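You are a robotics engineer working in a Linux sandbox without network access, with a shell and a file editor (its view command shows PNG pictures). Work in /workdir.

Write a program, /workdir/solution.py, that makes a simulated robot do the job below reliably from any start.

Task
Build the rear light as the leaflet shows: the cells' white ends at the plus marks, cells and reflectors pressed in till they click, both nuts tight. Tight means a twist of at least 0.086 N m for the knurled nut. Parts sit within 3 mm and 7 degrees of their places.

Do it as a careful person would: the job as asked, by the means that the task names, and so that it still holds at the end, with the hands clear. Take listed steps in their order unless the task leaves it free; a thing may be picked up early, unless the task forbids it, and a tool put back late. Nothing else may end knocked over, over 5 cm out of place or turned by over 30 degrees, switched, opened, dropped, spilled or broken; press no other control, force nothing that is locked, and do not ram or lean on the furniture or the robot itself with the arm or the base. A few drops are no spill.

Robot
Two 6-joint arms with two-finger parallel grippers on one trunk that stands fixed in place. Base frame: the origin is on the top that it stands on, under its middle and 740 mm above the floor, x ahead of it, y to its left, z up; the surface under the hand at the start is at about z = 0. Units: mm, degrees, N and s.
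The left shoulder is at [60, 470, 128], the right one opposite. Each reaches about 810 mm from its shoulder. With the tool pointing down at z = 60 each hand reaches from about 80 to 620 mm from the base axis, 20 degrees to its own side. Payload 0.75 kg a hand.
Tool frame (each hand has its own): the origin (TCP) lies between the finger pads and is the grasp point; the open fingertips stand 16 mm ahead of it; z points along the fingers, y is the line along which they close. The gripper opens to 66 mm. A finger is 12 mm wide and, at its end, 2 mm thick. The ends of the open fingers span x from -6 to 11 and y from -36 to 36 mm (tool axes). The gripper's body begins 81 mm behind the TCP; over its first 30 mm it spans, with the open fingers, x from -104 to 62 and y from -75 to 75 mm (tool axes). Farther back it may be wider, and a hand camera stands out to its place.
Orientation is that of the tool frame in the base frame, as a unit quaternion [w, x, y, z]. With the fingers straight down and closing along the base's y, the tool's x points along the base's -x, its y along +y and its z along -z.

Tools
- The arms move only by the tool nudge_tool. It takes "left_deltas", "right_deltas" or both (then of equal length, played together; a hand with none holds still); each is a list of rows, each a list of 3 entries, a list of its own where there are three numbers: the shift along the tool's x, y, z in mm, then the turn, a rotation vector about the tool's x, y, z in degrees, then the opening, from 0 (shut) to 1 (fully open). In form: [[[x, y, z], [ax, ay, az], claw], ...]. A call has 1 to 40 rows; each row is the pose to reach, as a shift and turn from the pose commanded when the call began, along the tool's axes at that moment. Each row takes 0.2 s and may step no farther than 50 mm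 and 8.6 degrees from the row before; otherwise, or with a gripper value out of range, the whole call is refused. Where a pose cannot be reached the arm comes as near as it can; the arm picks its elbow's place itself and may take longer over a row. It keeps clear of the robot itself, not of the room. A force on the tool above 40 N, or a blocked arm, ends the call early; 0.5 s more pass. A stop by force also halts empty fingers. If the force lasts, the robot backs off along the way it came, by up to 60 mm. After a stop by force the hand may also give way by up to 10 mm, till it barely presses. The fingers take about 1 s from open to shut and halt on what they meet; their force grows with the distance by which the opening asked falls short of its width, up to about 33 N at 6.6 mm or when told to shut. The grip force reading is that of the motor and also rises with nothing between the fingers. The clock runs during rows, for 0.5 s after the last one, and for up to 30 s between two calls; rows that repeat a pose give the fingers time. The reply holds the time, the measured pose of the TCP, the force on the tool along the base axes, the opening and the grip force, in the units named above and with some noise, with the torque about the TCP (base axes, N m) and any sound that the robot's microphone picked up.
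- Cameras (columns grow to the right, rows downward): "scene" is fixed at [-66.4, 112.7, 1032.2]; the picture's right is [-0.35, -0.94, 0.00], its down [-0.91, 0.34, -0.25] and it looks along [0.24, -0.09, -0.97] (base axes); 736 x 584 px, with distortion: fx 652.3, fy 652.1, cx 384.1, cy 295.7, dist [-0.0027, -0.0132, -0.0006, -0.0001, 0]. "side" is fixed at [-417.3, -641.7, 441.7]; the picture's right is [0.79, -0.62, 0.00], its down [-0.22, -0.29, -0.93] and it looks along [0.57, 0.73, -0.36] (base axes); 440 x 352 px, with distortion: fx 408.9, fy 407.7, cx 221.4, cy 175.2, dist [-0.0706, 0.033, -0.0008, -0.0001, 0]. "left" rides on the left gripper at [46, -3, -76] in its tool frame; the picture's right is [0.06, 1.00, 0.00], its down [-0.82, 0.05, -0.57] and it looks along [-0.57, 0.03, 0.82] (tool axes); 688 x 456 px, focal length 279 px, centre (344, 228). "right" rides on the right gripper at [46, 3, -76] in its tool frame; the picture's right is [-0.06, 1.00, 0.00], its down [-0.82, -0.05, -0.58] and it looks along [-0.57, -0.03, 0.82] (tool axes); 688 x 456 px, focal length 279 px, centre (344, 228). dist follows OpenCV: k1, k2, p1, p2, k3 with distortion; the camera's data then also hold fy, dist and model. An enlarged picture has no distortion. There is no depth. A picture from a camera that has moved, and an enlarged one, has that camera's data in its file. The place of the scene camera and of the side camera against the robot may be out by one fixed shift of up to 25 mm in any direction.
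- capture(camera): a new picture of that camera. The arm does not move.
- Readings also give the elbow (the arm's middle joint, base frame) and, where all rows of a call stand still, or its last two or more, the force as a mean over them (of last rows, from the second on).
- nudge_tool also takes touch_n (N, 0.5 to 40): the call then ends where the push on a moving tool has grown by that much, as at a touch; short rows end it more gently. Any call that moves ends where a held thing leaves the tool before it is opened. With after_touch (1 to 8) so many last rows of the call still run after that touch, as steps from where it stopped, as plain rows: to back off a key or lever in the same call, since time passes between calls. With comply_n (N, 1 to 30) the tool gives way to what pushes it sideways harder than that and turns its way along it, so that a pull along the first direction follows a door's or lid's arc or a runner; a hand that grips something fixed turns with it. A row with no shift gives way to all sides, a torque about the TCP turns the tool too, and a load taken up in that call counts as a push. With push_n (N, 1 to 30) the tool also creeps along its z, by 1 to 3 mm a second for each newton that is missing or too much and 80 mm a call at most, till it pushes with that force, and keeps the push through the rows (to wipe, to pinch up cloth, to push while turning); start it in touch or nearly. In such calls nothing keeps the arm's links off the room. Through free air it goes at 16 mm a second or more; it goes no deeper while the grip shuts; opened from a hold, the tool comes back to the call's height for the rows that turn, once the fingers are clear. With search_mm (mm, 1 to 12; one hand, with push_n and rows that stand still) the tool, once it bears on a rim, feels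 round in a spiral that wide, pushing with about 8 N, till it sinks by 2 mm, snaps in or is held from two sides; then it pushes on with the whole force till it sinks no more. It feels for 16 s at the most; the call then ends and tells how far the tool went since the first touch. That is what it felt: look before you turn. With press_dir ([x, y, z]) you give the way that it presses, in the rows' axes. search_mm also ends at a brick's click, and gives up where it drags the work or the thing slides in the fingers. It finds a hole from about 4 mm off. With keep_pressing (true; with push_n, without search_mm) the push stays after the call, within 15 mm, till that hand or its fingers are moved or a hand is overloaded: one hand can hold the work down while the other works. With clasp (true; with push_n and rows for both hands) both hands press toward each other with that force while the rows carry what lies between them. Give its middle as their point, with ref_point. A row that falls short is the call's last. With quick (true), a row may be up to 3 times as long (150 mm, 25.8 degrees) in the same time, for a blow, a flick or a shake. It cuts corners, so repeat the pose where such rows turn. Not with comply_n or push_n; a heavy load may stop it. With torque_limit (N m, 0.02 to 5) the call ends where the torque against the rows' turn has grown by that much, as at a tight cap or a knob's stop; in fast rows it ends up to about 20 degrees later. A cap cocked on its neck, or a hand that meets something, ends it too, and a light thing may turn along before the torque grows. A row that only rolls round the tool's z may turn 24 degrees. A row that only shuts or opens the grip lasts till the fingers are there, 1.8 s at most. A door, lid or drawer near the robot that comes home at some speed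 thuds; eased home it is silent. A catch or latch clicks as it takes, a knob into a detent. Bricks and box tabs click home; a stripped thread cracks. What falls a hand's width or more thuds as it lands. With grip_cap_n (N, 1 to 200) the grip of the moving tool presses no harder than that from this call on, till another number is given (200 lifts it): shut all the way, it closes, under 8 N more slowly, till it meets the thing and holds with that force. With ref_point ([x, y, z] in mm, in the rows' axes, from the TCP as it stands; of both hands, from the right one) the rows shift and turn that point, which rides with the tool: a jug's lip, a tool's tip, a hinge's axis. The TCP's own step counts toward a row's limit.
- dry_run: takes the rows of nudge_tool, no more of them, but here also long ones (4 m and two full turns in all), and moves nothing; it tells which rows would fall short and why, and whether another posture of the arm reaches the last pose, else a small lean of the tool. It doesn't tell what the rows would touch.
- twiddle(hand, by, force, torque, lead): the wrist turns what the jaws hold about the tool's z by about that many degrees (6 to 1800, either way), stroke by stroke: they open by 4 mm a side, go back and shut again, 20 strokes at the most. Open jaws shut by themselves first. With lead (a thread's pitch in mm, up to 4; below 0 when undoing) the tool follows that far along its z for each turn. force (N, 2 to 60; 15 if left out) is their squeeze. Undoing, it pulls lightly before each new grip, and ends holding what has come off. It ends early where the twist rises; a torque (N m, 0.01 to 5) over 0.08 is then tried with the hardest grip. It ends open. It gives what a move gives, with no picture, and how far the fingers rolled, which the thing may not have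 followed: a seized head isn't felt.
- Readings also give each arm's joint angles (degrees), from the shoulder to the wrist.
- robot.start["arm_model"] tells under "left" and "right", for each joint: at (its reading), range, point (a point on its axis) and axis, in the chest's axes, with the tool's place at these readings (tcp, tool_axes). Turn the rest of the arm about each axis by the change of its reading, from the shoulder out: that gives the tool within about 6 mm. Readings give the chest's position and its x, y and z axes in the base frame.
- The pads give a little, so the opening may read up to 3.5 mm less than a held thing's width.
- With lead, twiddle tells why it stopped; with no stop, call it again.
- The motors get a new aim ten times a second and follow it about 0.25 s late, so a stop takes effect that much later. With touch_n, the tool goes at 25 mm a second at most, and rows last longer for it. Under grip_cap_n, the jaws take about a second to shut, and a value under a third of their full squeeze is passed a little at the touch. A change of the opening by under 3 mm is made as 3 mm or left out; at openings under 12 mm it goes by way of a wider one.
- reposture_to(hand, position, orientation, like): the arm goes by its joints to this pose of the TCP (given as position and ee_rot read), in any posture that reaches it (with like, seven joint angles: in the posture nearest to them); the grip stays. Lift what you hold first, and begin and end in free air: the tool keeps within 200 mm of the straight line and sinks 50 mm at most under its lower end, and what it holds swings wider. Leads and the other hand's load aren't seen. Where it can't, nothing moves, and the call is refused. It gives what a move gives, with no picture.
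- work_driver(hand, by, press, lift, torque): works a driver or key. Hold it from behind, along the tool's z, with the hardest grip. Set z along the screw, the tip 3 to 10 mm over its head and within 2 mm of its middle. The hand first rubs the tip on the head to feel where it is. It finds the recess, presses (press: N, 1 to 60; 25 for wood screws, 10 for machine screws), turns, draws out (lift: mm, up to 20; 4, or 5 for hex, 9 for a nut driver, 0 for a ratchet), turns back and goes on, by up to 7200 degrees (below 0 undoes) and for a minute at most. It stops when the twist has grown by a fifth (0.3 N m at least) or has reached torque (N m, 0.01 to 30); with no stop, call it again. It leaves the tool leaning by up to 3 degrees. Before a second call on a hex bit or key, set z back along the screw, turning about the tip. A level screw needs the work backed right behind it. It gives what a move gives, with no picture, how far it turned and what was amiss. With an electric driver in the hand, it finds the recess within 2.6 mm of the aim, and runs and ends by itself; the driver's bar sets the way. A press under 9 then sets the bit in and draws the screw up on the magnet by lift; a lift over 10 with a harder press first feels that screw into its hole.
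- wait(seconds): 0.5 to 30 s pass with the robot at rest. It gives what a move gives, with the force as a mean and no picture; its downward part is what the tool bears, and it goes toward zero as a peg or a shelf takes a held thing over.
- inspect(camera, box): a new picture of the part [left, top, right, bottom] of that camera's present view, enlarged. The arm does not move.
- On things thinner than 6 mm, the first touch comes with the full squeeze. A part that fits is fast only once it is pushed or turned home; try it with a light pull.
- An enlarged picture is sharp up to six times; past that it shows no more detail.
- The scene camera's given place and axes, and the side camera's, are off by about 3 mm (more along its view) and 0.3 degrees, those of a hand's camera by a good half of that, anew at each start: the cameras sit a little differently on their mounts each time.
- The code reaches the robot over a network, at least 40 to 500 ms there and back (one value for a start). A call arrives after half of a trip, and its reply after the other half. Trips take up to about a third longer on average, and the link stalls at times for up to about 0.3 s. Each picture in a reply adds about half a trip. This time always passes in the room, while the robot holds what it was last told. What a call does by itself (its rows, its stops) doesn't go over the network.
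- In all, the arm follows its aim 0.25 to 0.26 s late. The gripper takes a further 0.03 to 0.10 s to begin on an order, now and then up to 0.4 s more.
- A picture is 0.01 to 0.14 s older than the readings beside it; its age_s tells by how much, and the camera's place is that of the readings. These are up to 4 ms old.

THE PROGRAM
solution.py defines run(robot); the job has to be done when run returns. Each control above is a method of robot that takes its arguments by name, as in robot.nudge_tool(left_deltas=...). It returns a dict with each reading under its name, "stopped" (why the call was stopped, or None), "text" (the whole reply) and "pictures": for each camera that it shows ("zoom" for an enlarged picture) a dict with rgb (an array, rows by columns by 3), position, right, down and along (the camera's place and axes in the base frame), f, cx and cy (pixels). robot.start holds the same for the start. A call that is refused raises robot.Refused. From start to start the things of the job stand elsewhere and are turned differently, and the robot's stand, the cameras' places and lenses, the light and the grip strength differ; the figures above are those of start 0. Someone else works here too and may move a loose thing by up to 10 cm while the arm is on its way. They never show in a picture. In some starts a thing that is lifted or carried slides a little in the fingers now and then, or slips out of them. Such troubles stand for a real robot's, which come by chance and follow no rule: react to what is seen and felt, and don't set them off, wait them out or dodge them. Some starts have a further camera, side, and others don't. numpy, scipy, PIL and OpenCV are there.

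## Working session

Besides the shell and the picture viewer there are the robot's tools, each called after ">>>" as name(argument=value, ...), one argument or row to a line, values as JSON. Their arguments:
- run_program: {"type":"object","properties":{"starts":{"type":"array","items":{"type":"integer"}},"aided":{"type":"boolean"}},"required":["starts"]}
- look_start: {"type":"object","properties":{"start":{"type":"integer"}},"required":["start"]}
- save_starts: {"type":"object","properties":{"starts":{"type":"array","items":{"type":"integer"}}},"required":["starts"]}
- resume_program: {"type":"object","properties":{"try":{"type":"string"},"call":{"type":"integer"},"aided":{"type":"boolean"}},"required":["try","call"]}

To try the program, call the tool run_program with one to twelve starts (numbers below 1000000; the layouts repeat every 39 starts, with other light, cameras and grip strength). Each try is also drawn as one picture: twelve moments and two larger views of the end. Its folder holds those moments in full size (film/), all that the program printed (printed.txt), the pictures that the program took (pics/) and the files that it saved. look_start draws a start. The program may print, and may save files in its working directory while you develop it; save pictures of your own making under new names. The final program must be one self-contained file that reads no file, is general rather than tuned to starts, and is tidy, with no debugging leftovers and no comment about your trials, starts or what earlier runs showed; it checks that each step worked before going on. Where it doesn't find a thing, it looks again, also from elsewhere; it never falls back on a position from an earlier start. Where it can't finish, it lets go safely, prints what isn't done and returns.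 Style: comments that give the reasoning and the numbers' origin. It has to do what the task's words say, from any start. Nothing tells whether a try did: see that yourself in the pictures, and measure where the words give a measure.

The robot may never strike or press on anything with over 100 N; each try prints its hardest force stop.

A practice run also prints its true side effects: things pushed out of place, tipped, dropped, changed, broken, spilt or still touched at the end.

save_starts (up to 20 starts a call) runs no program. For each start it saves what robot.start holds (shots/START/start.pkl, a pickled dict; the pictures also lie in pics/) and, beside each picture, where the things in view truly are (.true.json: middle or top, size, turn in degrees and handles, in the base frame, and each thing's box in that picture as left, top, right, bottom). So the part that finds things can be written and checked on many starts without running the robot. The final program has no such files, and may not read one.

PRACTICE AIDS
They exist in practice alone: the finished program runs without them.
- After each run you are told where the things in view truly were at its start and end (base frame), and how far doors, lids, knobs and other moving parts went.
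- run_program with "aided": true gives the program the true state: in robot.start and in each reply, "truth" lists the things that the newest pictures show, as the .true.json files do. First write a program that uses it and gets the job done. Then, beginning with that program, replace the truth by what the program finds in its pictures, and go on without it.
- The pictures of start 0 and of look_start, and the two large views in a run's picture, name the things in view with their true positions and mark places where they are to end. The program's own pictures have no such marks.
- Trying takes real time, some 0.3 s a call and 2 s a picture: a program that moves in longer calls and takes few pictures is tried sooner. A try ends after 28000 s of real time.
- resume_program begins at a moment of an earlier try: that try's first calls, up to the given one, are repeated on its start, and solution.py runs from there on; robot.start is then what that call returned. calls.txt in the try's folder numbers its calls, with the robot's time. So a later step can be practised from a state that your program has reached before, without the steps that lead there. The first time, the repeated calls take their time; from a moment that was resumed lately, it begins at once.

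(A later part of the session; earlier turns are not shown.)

>>> run_program(
  starts=[47,57,72,58,76,55],
  aided=true,
)

```text
start 47: the program ran to its end; ended at 1637 s after 1054 calls; force stops 0; side effects: none; picture: runs/028_start47/film.png
truly, at the start (base frame, mm): diode board middle [412.0, 199.0, 7.0], turned -35.0 degrees; mirror cup middle [77.0, 51.0, 5.0], turned -172.0 degrees; light cover middle [363.0, -200.0, 11.0], turned -58.0 degrees; battery cell middle [262.0, 196.0, 10.0], turned 85.0 degrees; prism reflector middle [9.0, -256.0, 5.0], turned 36.0 degrees; knurled nut middle [177.0, -85.0, 6.0], turned 90.0 degrees; battery cell middle [413.0, 83.0, 7.0], turned 37.0 degrees; prism reflector middle [193.0, -291.0, 5.0], turned 57.0 degrees; knurled nut middle [157.0, -153.0, 6.0], turned -3.0 degrees; rear light leaflet middle [585.0, 52.0, 133.0], turned -90.0 degrees
truly, at the end (base frame, mm): diode board middle [260.0, 10.0, 37.0], turned -91.0 degrees; light cover middle [260.0, 10.0, 49.0], turned 90.0 degrees; battery cell middle [260.0, 48.0, 39.0], turned -90.0 degrees; prism reflector middle [260.0, 42.0, 62.0], turned 90.0 degrees; knurled nut middle [260.0, -51.0, 63.0], turned 50.0 degrees; battery cell middle [260.0, -28.0, 39.0], turned -90.0 degrees; prism reflector middle [260.0, -23.0, 62.0], turned 90.0 degrees; knurled nut middle [260.0, 71.0, 63.0], turned 42.0 degrees; scrap tray middle [215.0, 900.0, 15.0], turned -90.0 degrees; rusty sprocket middle [350.0, 920.0, 6.0], turned -80.0 degrees; carrier clip box middle [660.0, 500.0, 55.0], turned -88.0 degrees
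call 990 t 1547.8 real 1095
   [132] check_hand reflector share 0.95 n 58 strain 1.8 moved [ 0.07 -1.69  2.01  0.98  0.45  0.22]
   [133] sight_holder holder share 0.57 n 27 strain 0.4 moved [ 0.13 -0.02 -0.14  0.02  0.01  0.01]
   come_down False calls 22 miss [0.55 2.6  0.35]
   [134] check_hand reflector share 0.95 n 57 strain 0.6 moved [-0.18 -0.09  0.53 -0.69 -0.32 -0.02]
   [135] check_cover cover share 0.90 n 74 strain 0.4 moved [ 0.21 -0.13 -0.05 -0.    0.04 -0.06]
      lower d 6.0 push 0: part [ 1.55 32.77 59.21] tilt [-0.28 -0.47] yaw 179.6 F [0.9 2.7 4.2] open 41.8
      lower d 4.1 push 0: part [ 1.65 32.98 57.9 ] tilt [-0.29 -0.48] yaw 179.6 F [3.6 5.7 7.9] open 41.8
      lower d 0.0 push 3: part [ 1.6  32.89 57.52] tilt [-0.21 -0.52] yaw 179.6 F [1.6 1.5 4.8] open 41.8
      lower d 0.0 push 6: part [ 1.6  32.89 57.52] tilt [-0.21 -0.52] yaw 179.6 F [ 2.9  6.3 11.5] open 41.8
== make_fast reflector[262.  30.] | call 1026 t 1596.8 real 1139
== inspect_seat reflector[262.  30.] | call 1026 t 1596.8 real 1139
   [136] sight_holder holder share 0.54 n 52 strain 0.6 moved [-0.02 -0.19 -0.18  0.04 -0.01  0.01]
   [137] check_place reflector share 0.98 n 86 strain 0.8 moved [ 0.21  0.3  -0.44  0.98 -0.29  0.22]
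   seat [  0.28  32.9   57.94   0.26   0.97 179.52] offset [0.12 1.28 1.06] ([260.0, 43.0, 63.0], 89.0, 0)
== press_home reflector[262.  30.] | call 1029 t 1597.9 real 1141
   come_down True calls 10 miss [1.19 1.76 0.38]
      lower d 6.0 push 0: tips [ 2.52 35.45 67.71] tilt [-0.26  0.09] yaw 68.3 F [ 7.  20.3  2.1] open 0.0
      lower d 6.0 push 0: tips [ 2.78 35.72 67.68] tilt [-0.46 -0.41] yaw 68.4 F [ 5.3 15.6  5.1] open 0.0
      lower d 0.0 push 3: tips [ 2.23 33.56 67.91] tilt [-0.26  0.13] yaw 68.4 F [ -5.2 -10.2  -4.5] open 0.0
      lower d 0.0 push 6: tips [ 2.21 33.51 67.92] tilt [-0.25  0.16] yaw 68.4 F [-4.  -8.4 -2.4] open 0.0
      lower d 0.0 push 9: tips [ 1.88 32.98 67.52] tilt [-0.07  0.28] yaw 68.3 F [-1.9 -5.   3.4] open 0.0
      lower d 0.0 push 12: tips [ 1.98 33.16 67.43] tilt [-0.08  0.24] yaw 68.3 F [ -5.6 -10.6   5.2] open 0.0
      lower d 0.0 push 15: tips [ 1.92 33.42 67.51] tilt [-0.23  0.18] yaw 68.4 F [-1.8 -2.6 12. ] open 0.0
      lower d 0.0 push 18: tips [ 1.92 33.42 67.41] tilt [-0.23  0.18] yaw 68.4 F [ 3.9 10.5 17.1] open 0.0
   t 1624.5 call 1050 REPLY heard: snap
      lower d 0.0 push 21: tips [ 2.09 33.29 66.23] tilt [-0.11  0.19] yaw 68.3 F [-2.9 -6.8 14.1] open 0.0
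END calls 1054 real 1166

start 57: the program ran to its end; ended at 1420 s after 1109 calls; force stops 0; side effects: none; picture: runs/028_start57/film.png
truly, at the start (base frame, mm): diode board middle [156.0, 170.0, 7.0], turned -119.0 degrees; mirror cup middle [171.0, 276.0, 5.0], turned -107.0 degrees; light cover middle [388.0, -53.0, 11.0], turned 54.0 degrees; battery cell middle [402.0, 378.0, 7.0], turned -17.0 degrees; prism reflector middle [223.0, -168.0, 5.0], turned -93.0 degrees; knurled nut middle [161.0, 32.0, 6.0], turned -44.0 degrees; battery cell middle [369.0, 128.0, 7.0], turned -161.0 degrees; prism reflector middle [285.0, -231.0, 5.0], turned 91.0 degrees; knurled nut middle [60.0, -85.0, 6.0], turned 115.0 degrees; rear light leaflet middle [595.0, 42.0, 133.0], turned -84.0 degrees
truly, at the end (base frame, mm): diode board middle [261.0, 60.0, 37.0], turned -90.0 degrees; mirror cup middle [261.0, 59.0, 44.0], turned -107.0 degrees; light cover middle [261.0, 61.0, 49.0], turned 90.0 degrees; battery cell middle [261.0, 98.0, 39.0], turned -90.0 degrees; prism reflector middle [261.0, 93.0, 62.0], turned -90.0 degrees; knurled nut middle [260.0, -1.0, 63.0], turned 80.0 degrees; battery cell middle [261.0, 22.0, 39.0], turned -90.0 degrees; prism reflector middle [261.0, 28.0, 62.0], turned 90.0 degrees; knurled nut middle [260.0, 121.0, 63.0], turned 79.0 degrees; carrier clip box middle [660.0, 550.0, 55.0], turned -88.0 degrees
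0
   [103] check_hand reflector share 1.00 n 59 strain 0.5 moved [ 0.03  0.24 -0.6   0.77 -0.21 -0.14]
   held right [ 4.34  0.04 20.44] lean 16 open 42.9
== put_in right reflector[260.  88.] | call 1036 t 1305.7 real 926
   [104] check_hand reflector share 1.00 n 59 strain 0.2 moved [ 0.03  0.03 -0.22  0.14  0.01  0.02]
   [105] sight_holder holder share 0.62 n 25 strain 0.1 moved [ 0.02 -0.03  0.03 -0.   -0.    0.01]
   come_down True calls 15 miss [0.6  0.18 0.49]
   [106] check_hand reflector share 0.97 n 57 strain 0.2 moved [-0.05 -0.    0.07  0.04  0.1  -0.02]
   [107] check_cover cover share 0.95 n 71 strain 0.6 moved [-0.19 -0.23 -0.04  0.    0.05 -0.05]
   come_down True calls 20 miss [ 0.58 -0.05  0.38]
   [108] check_hand reflector share 0.95 n 56 strain 0.0 moved [-0.01  0.01 -0.03  0.02 -0.02  0.01]
   [109] check_cover cover share 0.97 n 71 strain 0.2 moved [ 0.09 -0.02 -0.05  0.01 -0.02 -0.  ]
      lower d 5.0 push 0: part [ 1.11 34.13 58.29] tilt [-0.14  0.12] yaw 0.1 F [2.5 5.1 7.6] open 42.9
      lower d 0.0 push 3: part [ 0.91 33.73 58.17] tilt [-0.14  0.19] yaw 0.2 F [ 0.  -1.6  5.8] open 42.9
      lower d 0.0 push 6: part [ 0.89 33.17 58.27] tilt [-0.07  0.31] yaw 0.2 F [ 2.1  4.  11. ] open 42.9
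== make_fast reflector[260.  88.] | call 1086 t 1373.9 real 989
== inspect_seat reflector[260.  88.] | call 1086 t 1373.9 real 989
   [110] sight_holder holder share 0.65 n 45 strain 0.5 moved [-0.11 -0.1  -0.14  0.02 -0.03 -0.  ]
   [111] check_place reflector share 0.97 n 85 strain 0.4 moved [ 0.13 -0.28  0.37  0.06 -0.08 -0.19]
   seat [ 0.36 33.77 57.6  -0.08  0.07  0.1 ] offset [0.18 1.08 0.22] ([260.0, 93.0, 63.0], -90.0, 0)
== press_home reflector[260.  88.] | call 1089 t 1375.2 real 991
   come_down True calls 7 miss [0.98 0.39 0.25]
      lower d 6.0 push 0: tips [ 2.86 29.86 67.41] tilt [0.03 0.26] yaw -62.3 F [ 2.7 -6.4 10.9] open 0.0
      lower d 6.0 push 0: tips [ 3.14 29.89 67.29] tilt [-0.08  0.51] yaw -62.3 F [ 0.   0.  16.6] open 0.0
      lower d 0.0 push 3: tips [ 3.26 30.05 67.39] tilt [-0.26  0.44] yaw -61.9 F [ 0.2  0.1 11.9] open 0.0
      lower d 0.0 push 6: tips [ 3.16 30.14 67.38] tilt [-0.25  0.42] yaw -61.9 F [ 0.2  0.9 11.8] open 0.0
      lower d 0.0 push 9: tips [ 3.14 30.27 67.26] tilt [-0.21  0.34] yaw -62.0 F [-2.3  3.2 14.7] open 0.0
   t 1408.2 call 1105 REPLY heard: snap
      lower d 0.0 push 12: tips [ 2.88 30.28 66.57] tilt [-0.01  0.15] yaw -62.0 F [-3.2  4.  15.9] open 0.0
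END calls 1109 real 1017

start 72: the program ran to its end; ended at 1126 s after 755 calls; force stops 0; side effects: none; picture: runs/028_start72/film.png
truly, at the start (base frame, mm): diode board middle [318.0, 150.0, 7.0], turned 89.0 degrees; mirror cup middle [281.0, 253.0, 5.0], turned 44.0 degrees; light cover middle [326.0, -260.0, 11.0], turned -152.0 degrees; battery cell middle [415.0, 305.0, 7.0], turned 90.0 degrees; prism reflector middle [85.0, -242.0, 5.0], turned 127.0 degrees; knurled nut middle [207.0, -68.0, 6.0], turned 17.0 degrees; battery cell middle [377.0, 167.0, 11.0], turned 170.0 degrees; prism reflector middle [207.0, -370.0, 5.0], turned 133.0 degrees; knurled nut middle [285.0, -105.0, 6.0], turned -80.0 degrees; rear light leaflet middle [614.0, 90.0, 133.0], turned -82.0 degrees
truly, at the end (base frame, mm): diode board middle [310.0, 10.0, 37.0], turned -89.0 degrees; mirror cup middle [309.0, 10.0, 44.0], turned 45.0 degrees; light cover middle [310.0, 9.0, 49.0], turned -90.0 degrees; battery cell middle [311.0, -28.0, 39.0], turned -90.0 degrees; prism reflector middle [310.0, -23.0, 62.0], turned 90.0 degrees; knurled nut middle [310.0, -51.0, 63.0], turned -131.0 degrees; battery cell middle [310.0, 48.0, 40.0], turned -90.0 degrees; prism reflector middle [310.0, 42.0, 62.0], turned 90.0 degrees; knurled nut middle [310.0, 71.0, 63.0], turned -115.0 degrees
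-5.95] yaw 132.7 F [1.6 0.3 5.4] open 54.0
      lower d 4.8 push 0: tips [-105.14 -379.47    5.35] tilt [ 5.47 -5.69] yaw 132.6 F [ 1.5 -1.2  5. ] open 54.0
   [98] check_hand reflector share 1.00 n 61 strain 1.0 moved [0.13 0.87 0.8  1.18 0.21 0.17]
   held right [ 1.94  0.06 20.82] lean 7 open 42.8
== put_in right reflector[314.  46.] | call 697 t 1034.8 real 697
   [99] check_hand reflector share 0.83 n 50 strain 0.3 moved [-0.1  -0.01 -0.04 -0.12 -0.26 -0.12]
   [100] sight_holder holder share 0.57 n 27 strain 0.5 moved [-0.19 -0.09  0.11 -0.01 -0.02 -0.01]
   come_down True calls 23 miss [0.5  0.24 0.09]
   [101] check_hand reflector share 0.90 n 55 strain 0.6 moved [-0.12  0.1  -0.18 -0.12 -0.6  -0.16]
   [102] check_cover cover share 0.87 n 73 strain 0.9 moved [-0.03 -0.47 -0.24 -0.03  0.02 -0.03]
      lower d 5.8 push 0: part [-0.27 33.07 58.02] tilt [0.04 0.13] yaw -0.1 F [ 4.6  6.9 12. ] open 42.8
      lower d 0.0 push 3: part [-0.27 33.07 58.02] tilt [-0.01  0.07] yaw -0.0 F [-2.1 -3.8  7.1] open 42.8
      lower d 0.0 push 6: part [-0.56 32.65 58.  ] tilt [0.01 0.23] yaw 0.5 F [ -6.3 -10.9   6.8] open 42.8
      lower d 0.0 push 9: part [-0.54 32.46 57.82] tilt [-0.39  0.46] yaw 0.6 F [ 1.8  2.5 15.4] open 42.8
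== make_fast reflector[314.  46.] | call 734 t 1083.1 real 740
== inspect_seat reflector[314.  46.] | call 734 t 1083.1 real 740
   [103] sight_holder holder share 0.55 n 48 strain 0.2 moved [ 0.06  0.02  0.02 -0.    0.    0.01]
   [104] check_place reflector share 0.93 n 82 strain 0.8 moved [-0.35  0.3   0.51 -0.29 -0.03 -0.64]
   seat [ 0.39 32.93 57.43  0.15 -0.15  0.67] offset [0.71 0.8  0.7 ] ([310.0, 42.0, 63.0], 91.0, 0)
== press_home reflector[314.  46.] | call 737 t 1084.2 real 742
   come_down True calls 5 miss [ 0.77 -0.27  0.51]
      lower d 6.0 push 0: tips [ 1.71 28.85 67.67] tilt [-0.02  0.4 ] yaw -58.6 F [ 2.5 -5.7 10.5] open 0.0
      lower d 6.0 push 0: tips [ 1.74 28.54 67.54] tilt [-0.14  0.61] yaw -58.7 F [ 2.2 -6.3 15.4] open 0.0
      lower d 0.0 push 3: tips [ 1.61 28.79 67.64] tilt [-0.04  0.61] yaw -58.7 F [-3.8  7.1  6.8] open 0.0
      lower d 0.0 push 6: tips [ 1.37 28.95 67.49] tilt [0.03 0.49] yaw -58.7 F [ 1.7 -5.5 13.4] open 0.0
      lower d 0.0 push 9: tips [ 1.39 29.19 67.46] tilt [-0.    0.37] yaw -58.7 F [-1.7  4.9 13.5] open 0.0
   t 1113.8 call 751 REPLY heard: snap
      lower d 0.0 push 12: tips [ 1.17 29.35 66.69] tilt [0.11 0.35] yaw -58.7 F [ 0.7  0.1 17.5] open 0.0
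END calls 755 real 766

start 58: the program ran to its end; ended at 1250 s after 841 calls; force stops 0; side effects: none; picture: runs/028_start58/film.png
truly, at the start (base frame, mm): diode board middle [111.0, 219.0, 7.0], turned 93.0 degrees; mirror cup middle [328.0, -20.0, 5.0], turned -47.0 degrees; light cover middle [342.0, -173.0, 11.0], turned -101.0 degrees; battery cell middle [474.0, 134.0, 7.0], turned -135.0 degrees; prism reflector middle [66.0, -255.0, 5.0], turned 56.0 degrees; knurled nut middle [256.0, -225.0, 6.0], turned -96.0 degrees; battery cell middle [341.0, 137.0, 13.0], turned -99.0 degrees; prism reflector middle [353.0, -351.0, 5.0], turned -26.0 degrees; knurled nut middle [45.0, -148.0, 6.0], turned -115.0 degrees; rear light leaflet middle [540.0, -125.0, 133.0], turned -87.0 degrees; lens wipe box middle [660.0, 325.0, 38.0], turned -94.0 degrees
truly, at the end (base frame, mm): diode board middle [260.0, -39.0, 37.0], turned -93.0 degrees; mirror cup middle [260.0, -38.0, 44.0], turned -46.0 degrees; light cover middle [260.0, -39.0, 49.0], turned -90.0 degrees; battery cell middle [260.0, -2.0, 39.0], turned -90.0 degrees; prism reflector middle [260.0, -7.0, 62.0], turned 90.0 degrees; knurled nut middle [260.0, -101.0, 63.0], turned -81.0 degrees; battery cell middle [260.0, -78.0, 39.0], turned -90.0 degrees; prism reflector middle [260.0, -72.0, 62.0], turned -90.0 degrees; knurled nut middle [260.0, 21.0, 63.0], turned -8.0 degrees; carrier clip box middle [660.0, 450.0, 55.0], turned -88.0 degrees
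ue calls 4 miss [0.5  0.08 0.11]
      lower d 6.0 push 0: tips [-192.47 -212.52    7.24] tilt [-0.05 -0.02] yaw 56.5 F [-0.1  1.2  4.4] open 53.6
      lower d 3.0 push 0: tips [-192.79 -212.18    3.88] tilt [-0.02 -0.07] yaw 56.5 F [0.4 1.7 4.9] open 53.6
   [98] check_hand reflector share 1.00 n 60 strain 0.5 moved [ 0.08  0.32 -0.43  1.03 -0.01  0.18]
   held right [ 2.21  0.08 18.89] lean 0 open 42.8
== put_in right reflector[257. -10.] | call 798 t 1194.0 real 853
   [99] check_hand reflector share 0.98 n 58 strain 0.8 moved [-0.08 -0.69  0.81  0.74 -0.33  0.06]
   [100] sight_holder holder share 0.53 n 26 strain 0.1 moved [-0.04  0.   -0.04  0.   -0.   -0.  ]
   come_down True calls 5 miss [0.25 0.04 0.28]
   [101] check_hand reflector share 0.92 n 55 strain 0.4 moved [-0.13  0.02  0.34 -0.58 -0.07 -0.08]
   [102] check_cover cover share 0.86 n 79 strain 0.6 moved [-0.13 -0.25  0.07  0.01  0.03 -0.04]
      lower d 5.3 push 0: part [ 0.78 34.61 58.04] tilt [-0.08 -0.7 ] yaw 179.5 F [3.7 7.2 8.7] open 42.4
      lower d 0.0 push 3: part [ 0.66 34.37 58.04] tilt [-0.05 -0.63] yaw 179.5 F [-1.1 -1.3  5.4] open 42.4
      lower d 0.0 push 6: part [ 0.39 34.23 57.91] tilt [ 0.13 -0.45] yaw 179.5 F [-3.9 -8.6  9. ] open 42.4
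== make_fast reflector[257. -10.] | call 816 t 1214.4 real 875
== inspect_seat reflector[257. -10.] | call 816 t 1214.4 real 875
   [103] sight_holder holder share 0.23 n 23 strain 1.0 moved [ 0.33 -0.26  0.08  0.02  0.03  0.02]
   [104] check_place reflector share 0.95 n 84 strain 0.4 moved [-0.02  0.28 -0.33 -0.22 -0.13  0.27]
   seat [ -0.02  34.05  57.15   0.2   -0.14 179.48] offset [0.01 0.49 0.36] ([260.0, -7.0, 63.0], 89.0, 0)
== press_home reflector[257. -10.] | call 819 t 1215.2 real 877
   come_down True calls 10 miss [1.08 0.46 0.18]
      lower d 6.0 push 0: tips [ 0.36 37.05 67.67] tilt [-0.08 -0.18] yaw 66.7 F [ 4.7  7.8 12.5] open 0.0
      lower d 6.0 push 0: tips [ 0.5  37.13 67.56] tilt [-0.18 -0.39] yaw 66.8 F [ 1.8  4.  15.7] open 0.0
      lower d 0.0 push 3: tips [ 0.42 36.87 67.78] tilt [-0.34 -0.27] yaw 66.8 F [-3.9 -8.   6.8] open 0.0
      lower d 0.0 push 6: tips [ 0.31 36.92 67.66] tilt [-0.24 -0.26] yaw 66.8 F [ 0.  -1.8 12.9] open 0.0
      lower d 0.0 push 9: tips [ 0.18 36.88 67.48] tilt [-0.11 -0.25] yaw 66.7 F [ 0.3  0.8 16.1] open 0.0
   t 1238.4 call 837 REPLY heard: snap
      lower d 0.0 push 12: tips [ 0.34 36.68 66.77] tilt [-0.  -0.2] yaw 66.6 F [-0.2 -1.5 19.3] open 0.0
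END calls 841 real 899

start 76: the program ran to its end; ended at 1618 s after 1103 calls; force stops 2, the hardest at 40 N; side effects: none; picture: runs/028_start76/film.png
truly, at the start (base frame, mm): diode board middle [466.0, -6.0, 7.0], turned -6.0 degrees; mirror cup middle [230.0, 192.0, 5.0], turned 107.0 degrees; light cover middle [339.0, -246.0, 11.0], turned 144.0 degrees; battery cell middle [480.0, 242.0, 7.0], turned -112.0 degrees; prism reflector middle [133.0, -205.0, 5.0], turned -130.0 degrees; knurled nut middle [211.0, -161.0, 6.0], turned 13.0 degrees; battery cell middle [435.0, 181.0, 7.0], turned 145.0 degrees; prism reflector middle [124.0, -329.0, 5.0], turned -138.0 degrees; knurled nut middle [144.0, -97.0, 6.0], turned -69.0 degrees; rear light leaflet middle [615.0, -90.0, 133.0], turned -86.0 degrees
truly, at the end (base frame, mm): diode board middle [310.0, 9.0, 37.0], turned -89.0 degrees; mirror cup middle [309.0, 9.0, 44.0], turned 107.0 degrees; light cover middle [310.0, 11.0, 49.0], turned -90.0 degrees; battery cell middle [309.0, 48.0, 40.0], turned -90.0 degrees; prism reflector middle [310.0, -22.0, 62.0], turned -90.0 degrees; knurled nut middle [310.0, 71.0, 63.0], turned 17.0 degrees; battery cell middle [311.0, -28.0, 39.0], turned -90.0 degrees; prism reflector middle [310.0, 43.0, 62.0], turned 91.0 degrees; knurled nut middle [310.0, -51.0, 63.0], turned -82.0 degrees; scrap tray middle [265.0, 900.0, 15.0], turned -90.0 degrees; rusty sprocket middle [400.0, 920.0, 6.0], turned -80.0 degrees
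e_down True calls 9 miss [1.39 2.05 0.12]
      lower d 6.0 push 0: tips [ 1.45 33.34 66.64] tilt [ 0.31 -5.76] yaw -88.0 F [ 0.  -1.2  4.7] open 53.8
      lower d 5.7 push 0: tips [ 1.33 33.63 59.74] tilt [ 0.36 -5.83] yaw -88.0 F [ 0.7 -1.3  3.2] open 53.8
   [124] check_hand reflector share 0.98 n 58 strain 2.0 moved [ 0.03  1.   -0.64 -1.85 -1.3   1.19]
   held left [ 2.27  0.06 17.94] lean 6 open 42.9
== put_in left reflector[303.  42.] | call 1061 t 1562.1 real 1106
   [125] check_hand reflector share 0.95 n 56 strain 0.4 moved [-0.06  0.03  0.04 -0.36 -0.38 -0.11]
   [126] sight_holder holder share 0.72 n 83 strain 0.7 moved [ 0.24  0.12 -0.15 -0.01  0.03  0.02]
   come_down True calls 13 miss [0.7  0.1  0.15]
   [127] check_hand reflector share 0.95 n 57 strain 1.0 moved [ 0.19  0.04 -0.56  0.99  0.91  0.22]
   [128] check_cover cover share 0.74 n 124 strain 0.9 moved [ 0.1   0.02  0.41  0.    0.04 -0.01]
      lower d 5.3 push 0: part [ 0.18 32.97 58.3 ] tilt [-0.47 -0.84] yaw 0.9 F [ 0.7 -2.9  7.8] open 42.9
      lower d 0.0 push 3: part [ 0.32 32.88 58.1 ] tilt [-0.58 -0.82] yaw 0.8 F [-0.9  0.2  8.4] open 42.9
      lower d 0.0 push 6: part [ 0.23 33.06 58.  ] tilt [-0.6  -0.79] yaw 0.8 F [-0.5  0.4 10.7] open 42.9
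== make_fast reflector[303.  42.] | call 1086 t 1589.9 real 1133
== inspect_seat reflector[303.  42.] | call 1086 t 1589.9 real 1133
   [129] sight_holder holder share 0.71 n 103 strain 0.4 moved [0.04 0.03 0.09 0.01 0.03 0.01]
   [130] check_place reflector share 0.99 n 87 strain 2.4 moved [ 0.6   2.35  0.01  0.96  0.16 -0.33]
   seat [ 0.55 32.43 57.44  0.38 -0.93  0.9 ] offset [1.44 0.92 1.08] ([310.0, 43.0, 63.0], 91.0, 0)
== press_home reflector[303.  42.] | call 1089 t 1590.8 real 1135
   come_down True calls 2 miss [0.99 0.51 0.46]
      lower d 6.0 push 0: tips [ 2.74 30.13 67.74] tilt [0.13 0.18] yaw -60.0 F [ 1.5 -4.  11.2] open 0.0
      lower d 6.0 push 0: tips [ 2.86 30.   67.61] tilt [0.09 0.42] yaw -60.1 F [ 1.2 -2.6 15.9] open 0.0
      lower d 0.0 push 3: tips [ 2.68 30.21 67.73] tilt [-0.03  0.23] yaw -60.0 F [-5.5  9.1  7.1] open 0.0
      lower d 0.0 push 6: tips [ 2.78 30.28 67.64] tilt [-0.02  0.19] yaw -60.0 F [-1.9  3.7 12.1] open 0.0
      lower d 0.0 push 9: tips [ 2.66 30.24 67.55] tilt [0.05 0.09] yaw -60.0 F [ 1.1 -2.6 17.9] open 0.0
   t 1606.2 call 1099 REPLY heard: snap
      lower d 0.0 push 12: tips [ 2.43 30.51 66.63] tilt [0.17 0.06] yaw -60.0 F [-2.7  4.8 17.9] open 0.0
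END calls 1103 real 1154

start 55: the program ran to its end; ended at 2028 s after 1093 calls; force stops 0; side effects: none; picture: runs/028_start55/film.png
truly, at the start (base frame, mm): diode board middle [421.0, -77.0, 7.0], turned -156.0 degrees; mirror cup middle [233.0, -42.0, 5.0], turned 125.0 degrees; light cover middle [347.0, -212.0, 11.0], turned 165.0 degrees; battery cell middle [171.0, 202.0, 7.0], turned 13.0 degrees; prism reflector middle [311.0, -297.0, 5.0], turned -95.0 degrees; knurled nut middle [197.0, -181.0, 6.0], turned 104.0 degrees; battery cell middle [407.0, 52.0, 7.0], turned 121.0 degrees; prism reflector middle [328.0, -431.0, 5.0], turned 178.0 degrees; knurled nut middle [75.0, -214.0, 6.0], turned 58.0 degrees; rear light leaflet middle [597.0, -25.0, 133.0], turned -99.0 degrees
truly, at the end (base frame, mm): diode board middle [309.0, -40.0, 37.0], turned -90.0 degrees; mirror cup middle [309.0, -40.0, 44.0], turned 126.0 degrees; light cover middle [347.0, -212.0, 11.0], turned 165.0 degrees; battery cell middle [309.0, -2.0, 40.0], turned -88.0 degrees; prism reflector middle [311.0, -297.0, 5.0], turned -95.0 degrees; knurled nut middle [197.0, -181.0, 6.0], turned 104.0 degrees; battery cell middle [307.0, -78.0, 42.0], turned -95.0 degrees; prism reflector middle [328.0, -431.0, 5.0], turned 178.0 degrees; knurled nut middle [75.0, -214.0, 6.0], turned 58.0 degrees; scrap tray middle [265.0, 850.0, 15.0], turned -90.0 degrees; rusty sprocket middle [400.0, 870.0, 6.0], turned -80.0 degrees
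all 467 t 626.5 real 462
== inspect_seat cell[309. -14.] | call 467 t 626.5 real 462
   [54] sight_holder holder share 0.87 n 276 strain 1.1 moved [-0.16  0.13 -0.09 -0.03  0.01 -0.1 ]
   [55] check_place cell share 0.98 n 105 strain 1.5 moved [-0.12  1.21 -0.25 -1.38 -0.07 -0.06]
   seat [-1.13 37.91 40.15  1.38 -7.97  0.16] offset [1.13 0.85 1.38] ([309.0, -2.0, 40.0], -88.0, 67)
== press_home cell[309. -14.] | call 472 t 629.7 real 465
   come_down True calls 2 miss [ 0.28 -0.95  0.67]
   t 639.4 call 477 REPLY heard: snap
      lower d 6.0 push 0: tips [ 0.1  34.43 45.68] tilt [-0.3   0.12] yaw -63.7 F [ 3.7 -6.6  9.6] open 0.0
== step  | call 479 t 642.6 real 471
== sweep cell | call 479 t 642.6 real 471
no cell is to be seen; trying again
== recover  | call 533 t 760.4 real 534
== step  | call 536 t 764.6 real 536
== sweep cell | call 536 t 764.6 real 536
no cell is to be seen; trying again
== recover  | call 588 t 885.8 real 598
== step  | call 591 t 889.9 real 600
== sweep cell | call 591 t 889.9 real 600
no cell is to be seen; trying again
== recover  | call 644 t 1011.7 real 664
== step  | call 647 t 1016.2 real 666
== sweep cell | call 647 t 1016.2 real 666
no cell is to be seen; trying again
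== recover  | call 700 t 1137.8 real 736
== step  | call 703 t 1142.2 real 738
== sweep cell | call 703 t 1142.2 real 738
no cell is to be seen; trying again
== recover  | call 757 t 1265.2 real 812
== step  | call 760 t 1269.8 real 814
== sweep cell | call 760 t 1269.8 real 814
no cell is to be seen; trying again
== recover  | call 815 t 1393.4 real 888
== step  | call 818 t 1397.7 real 890
== sweep cell | call 818 t 1397.7 real 890
no cell is to be seen; trying again
== recover  | call 872 t 1520.6 real 965
== step  | call 875 t 1524.8 real 967
== sweep cell | call 875 t 1524.8 real 967
no cell is to be seen; trying again
== recover  | call 928 t 1647.0 real 1043
== step  | call 931 t 1651.6 real 1046
== sweep cell | call 931 t 1651.6 real 1046
no cell is to be seen; trying again
== recover  | call 982 t 1771.8 real 1119
== step  | call 985 t 1776.1 real 1121
== sweep cell | call 985 t 1776.1 real 1121
no cell is to be seen; trying again
== recover  | call 1036 t 1896.8 real 1192
== step  | call 1039 t 1901.5 real 1195
== sweep cell | call 1039 t 1901.5 real 1195
giving up: no cell is to be seen
not done: cell (1 of 2 fitted)
not done: cover (0 of 1 fitted)
not done: knurled nut (0 of 2 fitted)
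not done: reflector (0 of 2 fitted)
END calls 1093 real 1269
```

```bash
cd /workdir; cat > dev/sum.sh <<'EOF'
#!/bin/sh
# the unusual lines of a run
for d in "$@"; do echo "#### $d"; grep -n "trying again\|giving up\|not done\|REPLY\|== survey\|== sweep\|== set_aside\|come_down False\|Traceback\|Error\|^END" runs/$d/printed.txt | grep -v "heard: snap$\|torque grew" | cut -c1-190; done
EOF
chmod +x dev/sum.sh; dev/sum.sh 028_start47 028_start57 028_start72 028_start58 028_start76; grep -v "lower d" runs/028_start55/printed.txt | sed -n '1,2p;44,150p' | cut -c1-210
```

```text
#### 028_start47
1:== survey  | call 6 t 13.3 real 6
21:   t 83.7 call 47 REPLY stopped in row 1 (left hand): the held thing left the tool; the commanded pose is now the measured one
22:stopped in row 1 (left hand): the held thing left the tool; the commanded pose is now the measured one; trying again
25:== survey  | call 51 t 89.4 real 87
81:the mirror cup does not lie in its place; trying again
100:== set_aside right | call 197 t 311.1 real 246
144:   come_down False calls 20 miss [0.42 3.01 0.26]
146:   come_down False calls 24 miss [1.15 1.58 0.32]
197:the cell does not lie in its place; trying again
338:   come_down False calls 25 miss [ 1.14 -0.68  0.29]
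443:   come_down False calls 22 miss [0.55 2.6  0.35]
467:END calls 1054 real 1166
#### 028_start57
1:== survey  | call 6 t 13.9 real 6
18:the fingers did not shut on the diode board; trying again
21:== survey  | call 44 t 85.2 real 83
160:the cover does not go in; trying again
327:   come_down False calls 29 miss [0.99 4.61 0.33]
330:   come_down False calls 29 miss [ 1.35 -0.4   0.12]
386:END calls 1109 real 1017
#### 028_start72
1:== survey  | call 6 t 14.3 real 6
144:the cover does not go in; trying again
361:END calls 755 real 766
#### 028_start58
1:== survey  | call 6 t 13.1 real 6
25:   come_down False calls 26 miss [2.03 2.31 0.51]
366:END calls 841 real 899
#### 028_start76
1:== survey  | call 6 t 13.3 real 6
82:   come_down False calls 22 miss [ 1.15 -0.77  0.51]
144:   come_down False calls 24 miss [1.94 5.17 0.44]
146:   come_down False calls 28 miss [0.83 2.23 0.31]
159:the cover does not go in; trying again
190:   t 640.1 call 451 REPLY stopped in row 4 (right hand): the held thing left the tool; the commanded pose is now the measured one
191:stopped in row 4 (right hand): the held thing left the tool; the commanded pose is now the measured one; trying again
193:   t 641.3 call 452 REPLY stopped in row 1 (right hand): the held thing left the tool; the commanded pose is now the measured one
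194:stopped in row 1 (right hand): the held thing left the tool; the commanded pose is now the measured one; trying again
197:== survey  | call 456 t 646.9 real 448
417:   t 1445.9 call 971 REPLY stopped in row 3 (left hand): the force on the tool passed its limit at 40 N (the readings are from after the stop); the commanded pose is now the measured one
418:stopped in row 3 (left hand): the force on the tool passed its limit at 40 N (the readings are from after the stop); the commanded pose is now the measured one; trying again
438:   t 1473.9 call 993 REPLY stopped in row 3 (left hand): the force on the tool passed its limit at 40 N (the readings are from after the stop); the commanded pose is now the measured one
439:stopped in row 3 (left hand): the force on the tool passed its limit at 40 N (the readings are from after the stop); the commanded pose is now the measured one; trying again
475:the reflector does not click; trying again
509:END calls 1103 real 1154
== survey  | call 6 t 14.0 real 7
    [('holder', [309.0, -52.0, 0.0], 1.0), ('leaflet', [500.0, -23.0, 0.0], 0.74), ('tray', [369.0, 167.0, 0.0], 0.73), ('cover', [345.0, -225.0, 0.0], 0.74), ('diode bo', [419.0, -89.0, 0.0], 0.74), ('reflecto
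   [23] check_place cup share 1.00 n 126 strain 0.9 moved [ 0.79  0.14  0.15  0.07 -0.3  -0.21]
   seat [-0.2   0.43 38.87 -0.08 -0.09  0.15] offset [0.83 0.06 0.37] ([309.0, -40.0, 44.0], 126.0, 0)
== step  | call 166 t 214.6 real 182
== take cell[405.  40.] | call 166 t 214.6 real 190
== calibrate left | call 168 t 230.7 real 197
   [24] find_mount other share 1.00 n 116 strain 1.2 moved [ 0.09  0.19 -2.   -0.06 -0.03  0.06]
   [25] sight_holder holder share 0.93 n 380 strain 2.8 moved [ 1.88 -5.04 -9.27  3.65 -0.18 -5.32]
   [26] sight_holder holder share 0.95 n 309 strain 1.0 moved [0.26 0.01 0.23 0.27 0.1  0.  ]
   [27] sight_holder holder share 0.95 n 377 strain 1.5 moved [ 0.1  -1.15 -0.79  0.2  -0.06 -0.15]
   [28] sight_holder holder share 0.96 n 356 strain 0.8 moved [ 0.05 -0.04 -0.34  0.01  0.04  0.06]
   [29] sight_holder holder share 0.98 n 305 strain 0.6 moved [ 0.1   0.04 -0.17  0.06  0.07  0.03]
   [30] measure cell share 0.94 n 101 strain 0.3 moved [ 0.07 -0.1   0.9   0.32  0.17 -0.21]
   [31] measure cell share 0.99 n 106 strain 0.2 moved [ 0.02 -0.2   0.47  0.21  0.26 -0.35]
   come_down False calls 17 miss [4.18 7.76 0.92]
   [32] check_hand cell share 0.94 n 68 strain 0.8 moved [ 0.11 -0.37  0.96  0.11 -0.24  0.22]
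   held left [3.85 0.13 8.62] lean 0 open 12.7
== put_in left cell[309. -90.] | call 214 t 308.8 real 237
   [33] check_hand cell share 0.93 n 66 strain 0.0 moved [ 0.01  0.01 -0.05  0.05  0.    0.03]
   [34] sight_holder holder share 0.95 n 186 strain 1.2 moved [-0.25  0.34  0.6  -0.07  0.05 -0.02]
   come_down True calls 15 miss [0.49 0.03 0.11]
   [35] check_hand cell share 0.86 n 61 strain 0.1 moved [ 0.01 -0.01  0.05 -0.04 -0.02  0.08]
   come_down False calls 26 miss [1.95 1.3  0.83]
   [36] check_hand cell share 0.93 n 66 strain 0.1 moved [-0.01  0.01 -0.04  0.03 -0.04  0.04]
   come_down True calls 15 miss [0.7  1.76 0.36]
   [37] check_hand cell share 0.87 n 62 strain 0.0 moved [ 0.   -0.01  0.03 -0.03 -0.01  0.02]
== make_fast cell[309. -90.] | call 288 t 396.7 real 296
== inspect_seat cell[309. -90.] | call 288 t 396.7 real 296
   [38] sight_holder holder share 0.94 n 219 strain 0.7 moved [ 0.18 -0.17  0.1   0.06  0.01 -0.01]
   [39] check_place cell share 0.96 n 103 strain 3.9 moved [-1.08  2.7   1.8  -1.94 -1.66  2.19]
   [40] sight_holder holder share 0.95 n 297 strain 0.4 moved [-0.01 -0.06 -0.13  0.01 -0.02 -0.  ]
   [41] check_place cell share 1.00 n 107 strain 3.8 moved [ 0.36 -2.75 -1.74  0.93 -2.06  2.46]
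the cell does not lie in its place; trying again
== recover  | call 298 t 416.5 real 307
== step  | call 301 t 421.2 real 309
== take cell[169. 189.] | call 301 t 421.2 real 313
   [42] measure cell share 0.01 n 1 strain 1.0 moved [ 3.13  0.59  0.25  0.19 -0.49  0.71]
the cell is not where it was seen; trying again
== recover  | call 305 t 438.0 real 321
== step  | call 308 t 442.0 real 322
== survey  | call 308 t 442.0 real 322
    [('holder', [309.0, -52.0, 0.0], 1.0), ('leaflet', [502.0, -13.0, 0.0], 0.74), ('tray', [369.0, 167.0, 0.0], 0.73), ('diode bo', [308.0, -53.0, 30.0], 0.74), ('mirror c', [308.0, -52.0, 39.0], 0.87), ('cove
== take cell[108. 245.] | call 324 t 448.0 real 344
   [43] measure cell share 0.94 n 101 strain 0.8 moved [-2.61  0.38  0.54 -0.63 -0.12  0.08]
   [44] measure cell share 0.85 n 91 strain 0.9 moved [ 0.19 -0.5   2.19 -3.25 -0.08 -0.26]
   come_down True calls 4 miss [0.68 0.42 0.26]
   [45] check_hand cell share 0.92 n 67 strain 1.4 moved [ 0.24 -0.83 -1.74 -0.1  -0.13  0.15]
   held left [ 4.46  0.13 10.85] lean 0 open 12.7
== put_in left cell[309. -90.] | call 343 t 479.0 real 356
   [46] check_hand cell share 0.72 n 52 strain 0.1 moved [ 0.02  0.03 -0.02  0.02  0.02 -0.01]
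   [47] sight_holder holder share 0.95 n 155 strain 0.8 moved [-0.23  0.    0.23 -0.03 -0.01  0.01]
   come_down False calls 30 miss [1.04 3.64 0.42]
   [48] check_hand cell share 0.81 n 59 strain 2.5 moved [ 0.09  0.07  0.94 -9.51 -0.55 -0.19]
   come_down True calls 15 miss [0.28 1.81 0.25]
   [49] check_hand cell share 0.79 n 56 strain 2.4 moved [-0.08  0.28 -1.88 -7.45 -0.29 -0.49]
   come_down False calls 29 miss [1.09 3.57 0.53]
   [50] check_hand cell share 0.83 n 58 strain 1.9 moved [-0.02  0.05 -0.26 -7.25 -0.38 -0.07]
the cell does not go in; trying again
== recover  | call 429 t 580.4 real 433
== step  | call 432 t 585.5 real 437
== put_in left cell[309. -14.] | call 432 t 585.5 real 437
   [51] check_hand cell share 0.89 n 63 strain 0.6 moved [ 0.01  0.16 -0.72  1.24  0.06 -0.05]
   [52] sight_holder holder share 0.79 n 161 strain 1.4 moved [ 0.31  0.57 -0.11 -0.1   0.04 -0.06]
   come_down True calls 21 miss [0.39 1.24 0.3 ]
   [53] check_hand cell share 0.91 n 64 strain 0.2 moved [ 0.03 -0.   -0.    0.09  0.02 -0.15]
== make_fast cell[309. -14.] | call 467 t 626.5 real 462
== inspect_seat cell[309. -14.] | call 467 t 626.5 real 462
   [54] sight_holder holder share 0.87 n 276 strain 1.1 moved [-0.16  0.13 -0.09 -0.03  0.01 -0.1 ]
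   [55] check_place cell share 0.98 n 105 strain 1.5 moved [-0.12  1.21 -0.25 -1.38 -0.07 -0.06]
   seat [-1.13 37.91 40.15  1.38 -7.97  0.16] offset [1.13 0.85 1.38] ([309.0, -2.0, 40.0], -88.0, 67)
== press_home cell[309. -14.] | call 472 t 629.7 real 465
   come_down True calls 2 miss [ 0.28 -0.95  0.67]
   t 639.4 call 477 REPLY heard: snap
== step  | call 479 t 642.6 real 471
== sweep cell | call 479 t 642.6 real 471
no cell is to be seen; trying again
== recover  | call 533 t 760.4 real 534
== step  | call 536 t 764.6 real 536
== sweep cell | call 536 t 764.6 real 536
no cell is to be seen; trying again
== recover  | call 588 t 885.8 real 598
== step  | call 591 t 889.9 real 600
== sweep cell | call 591 t 889.9 real 600
no cell is to be seen; trying again
== recover  | call 644 t 1011.7 real 664
== step  | call 647 t 1016.2 real 666
== sweep cell | call 647 t 1016.2 real 666
no cell is to be seen; trying again
== recover  | call 700 t 1137.8 real 736
== step  | call 703 t 1142.2 real 738
== sweep cell | call 703 t 1142.2 real 738
no cell is to be seen; trying again
== recover  | call 757 t 1265.2 real 812
== step  | call 760 t 1269.8 real 814
== sweep cell | call 760 t 1269.8 real 814
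no cell is to be seen; trying again
== recover  | call 815 t 1393.4 real 888
== step  | call 818 t 1397.7 real 890
== sweep cell | call 818 t 1397.7 real 890
no cell is to be seen; trying again
== recover  | call 872 t 1520.6 real 965
== step  | call 875 t 1524.8 real 967
== sweep cell | call 875 t 1524.8 real 967
no cell is to be seen; trying again
== recover  | call 928 t 1647.0 real 1043
== step  | call 931 t 1651.6 real 1046
== sweep cell | call 931 t 1651.6 real 1046
no cell is to be seen; trying again
```

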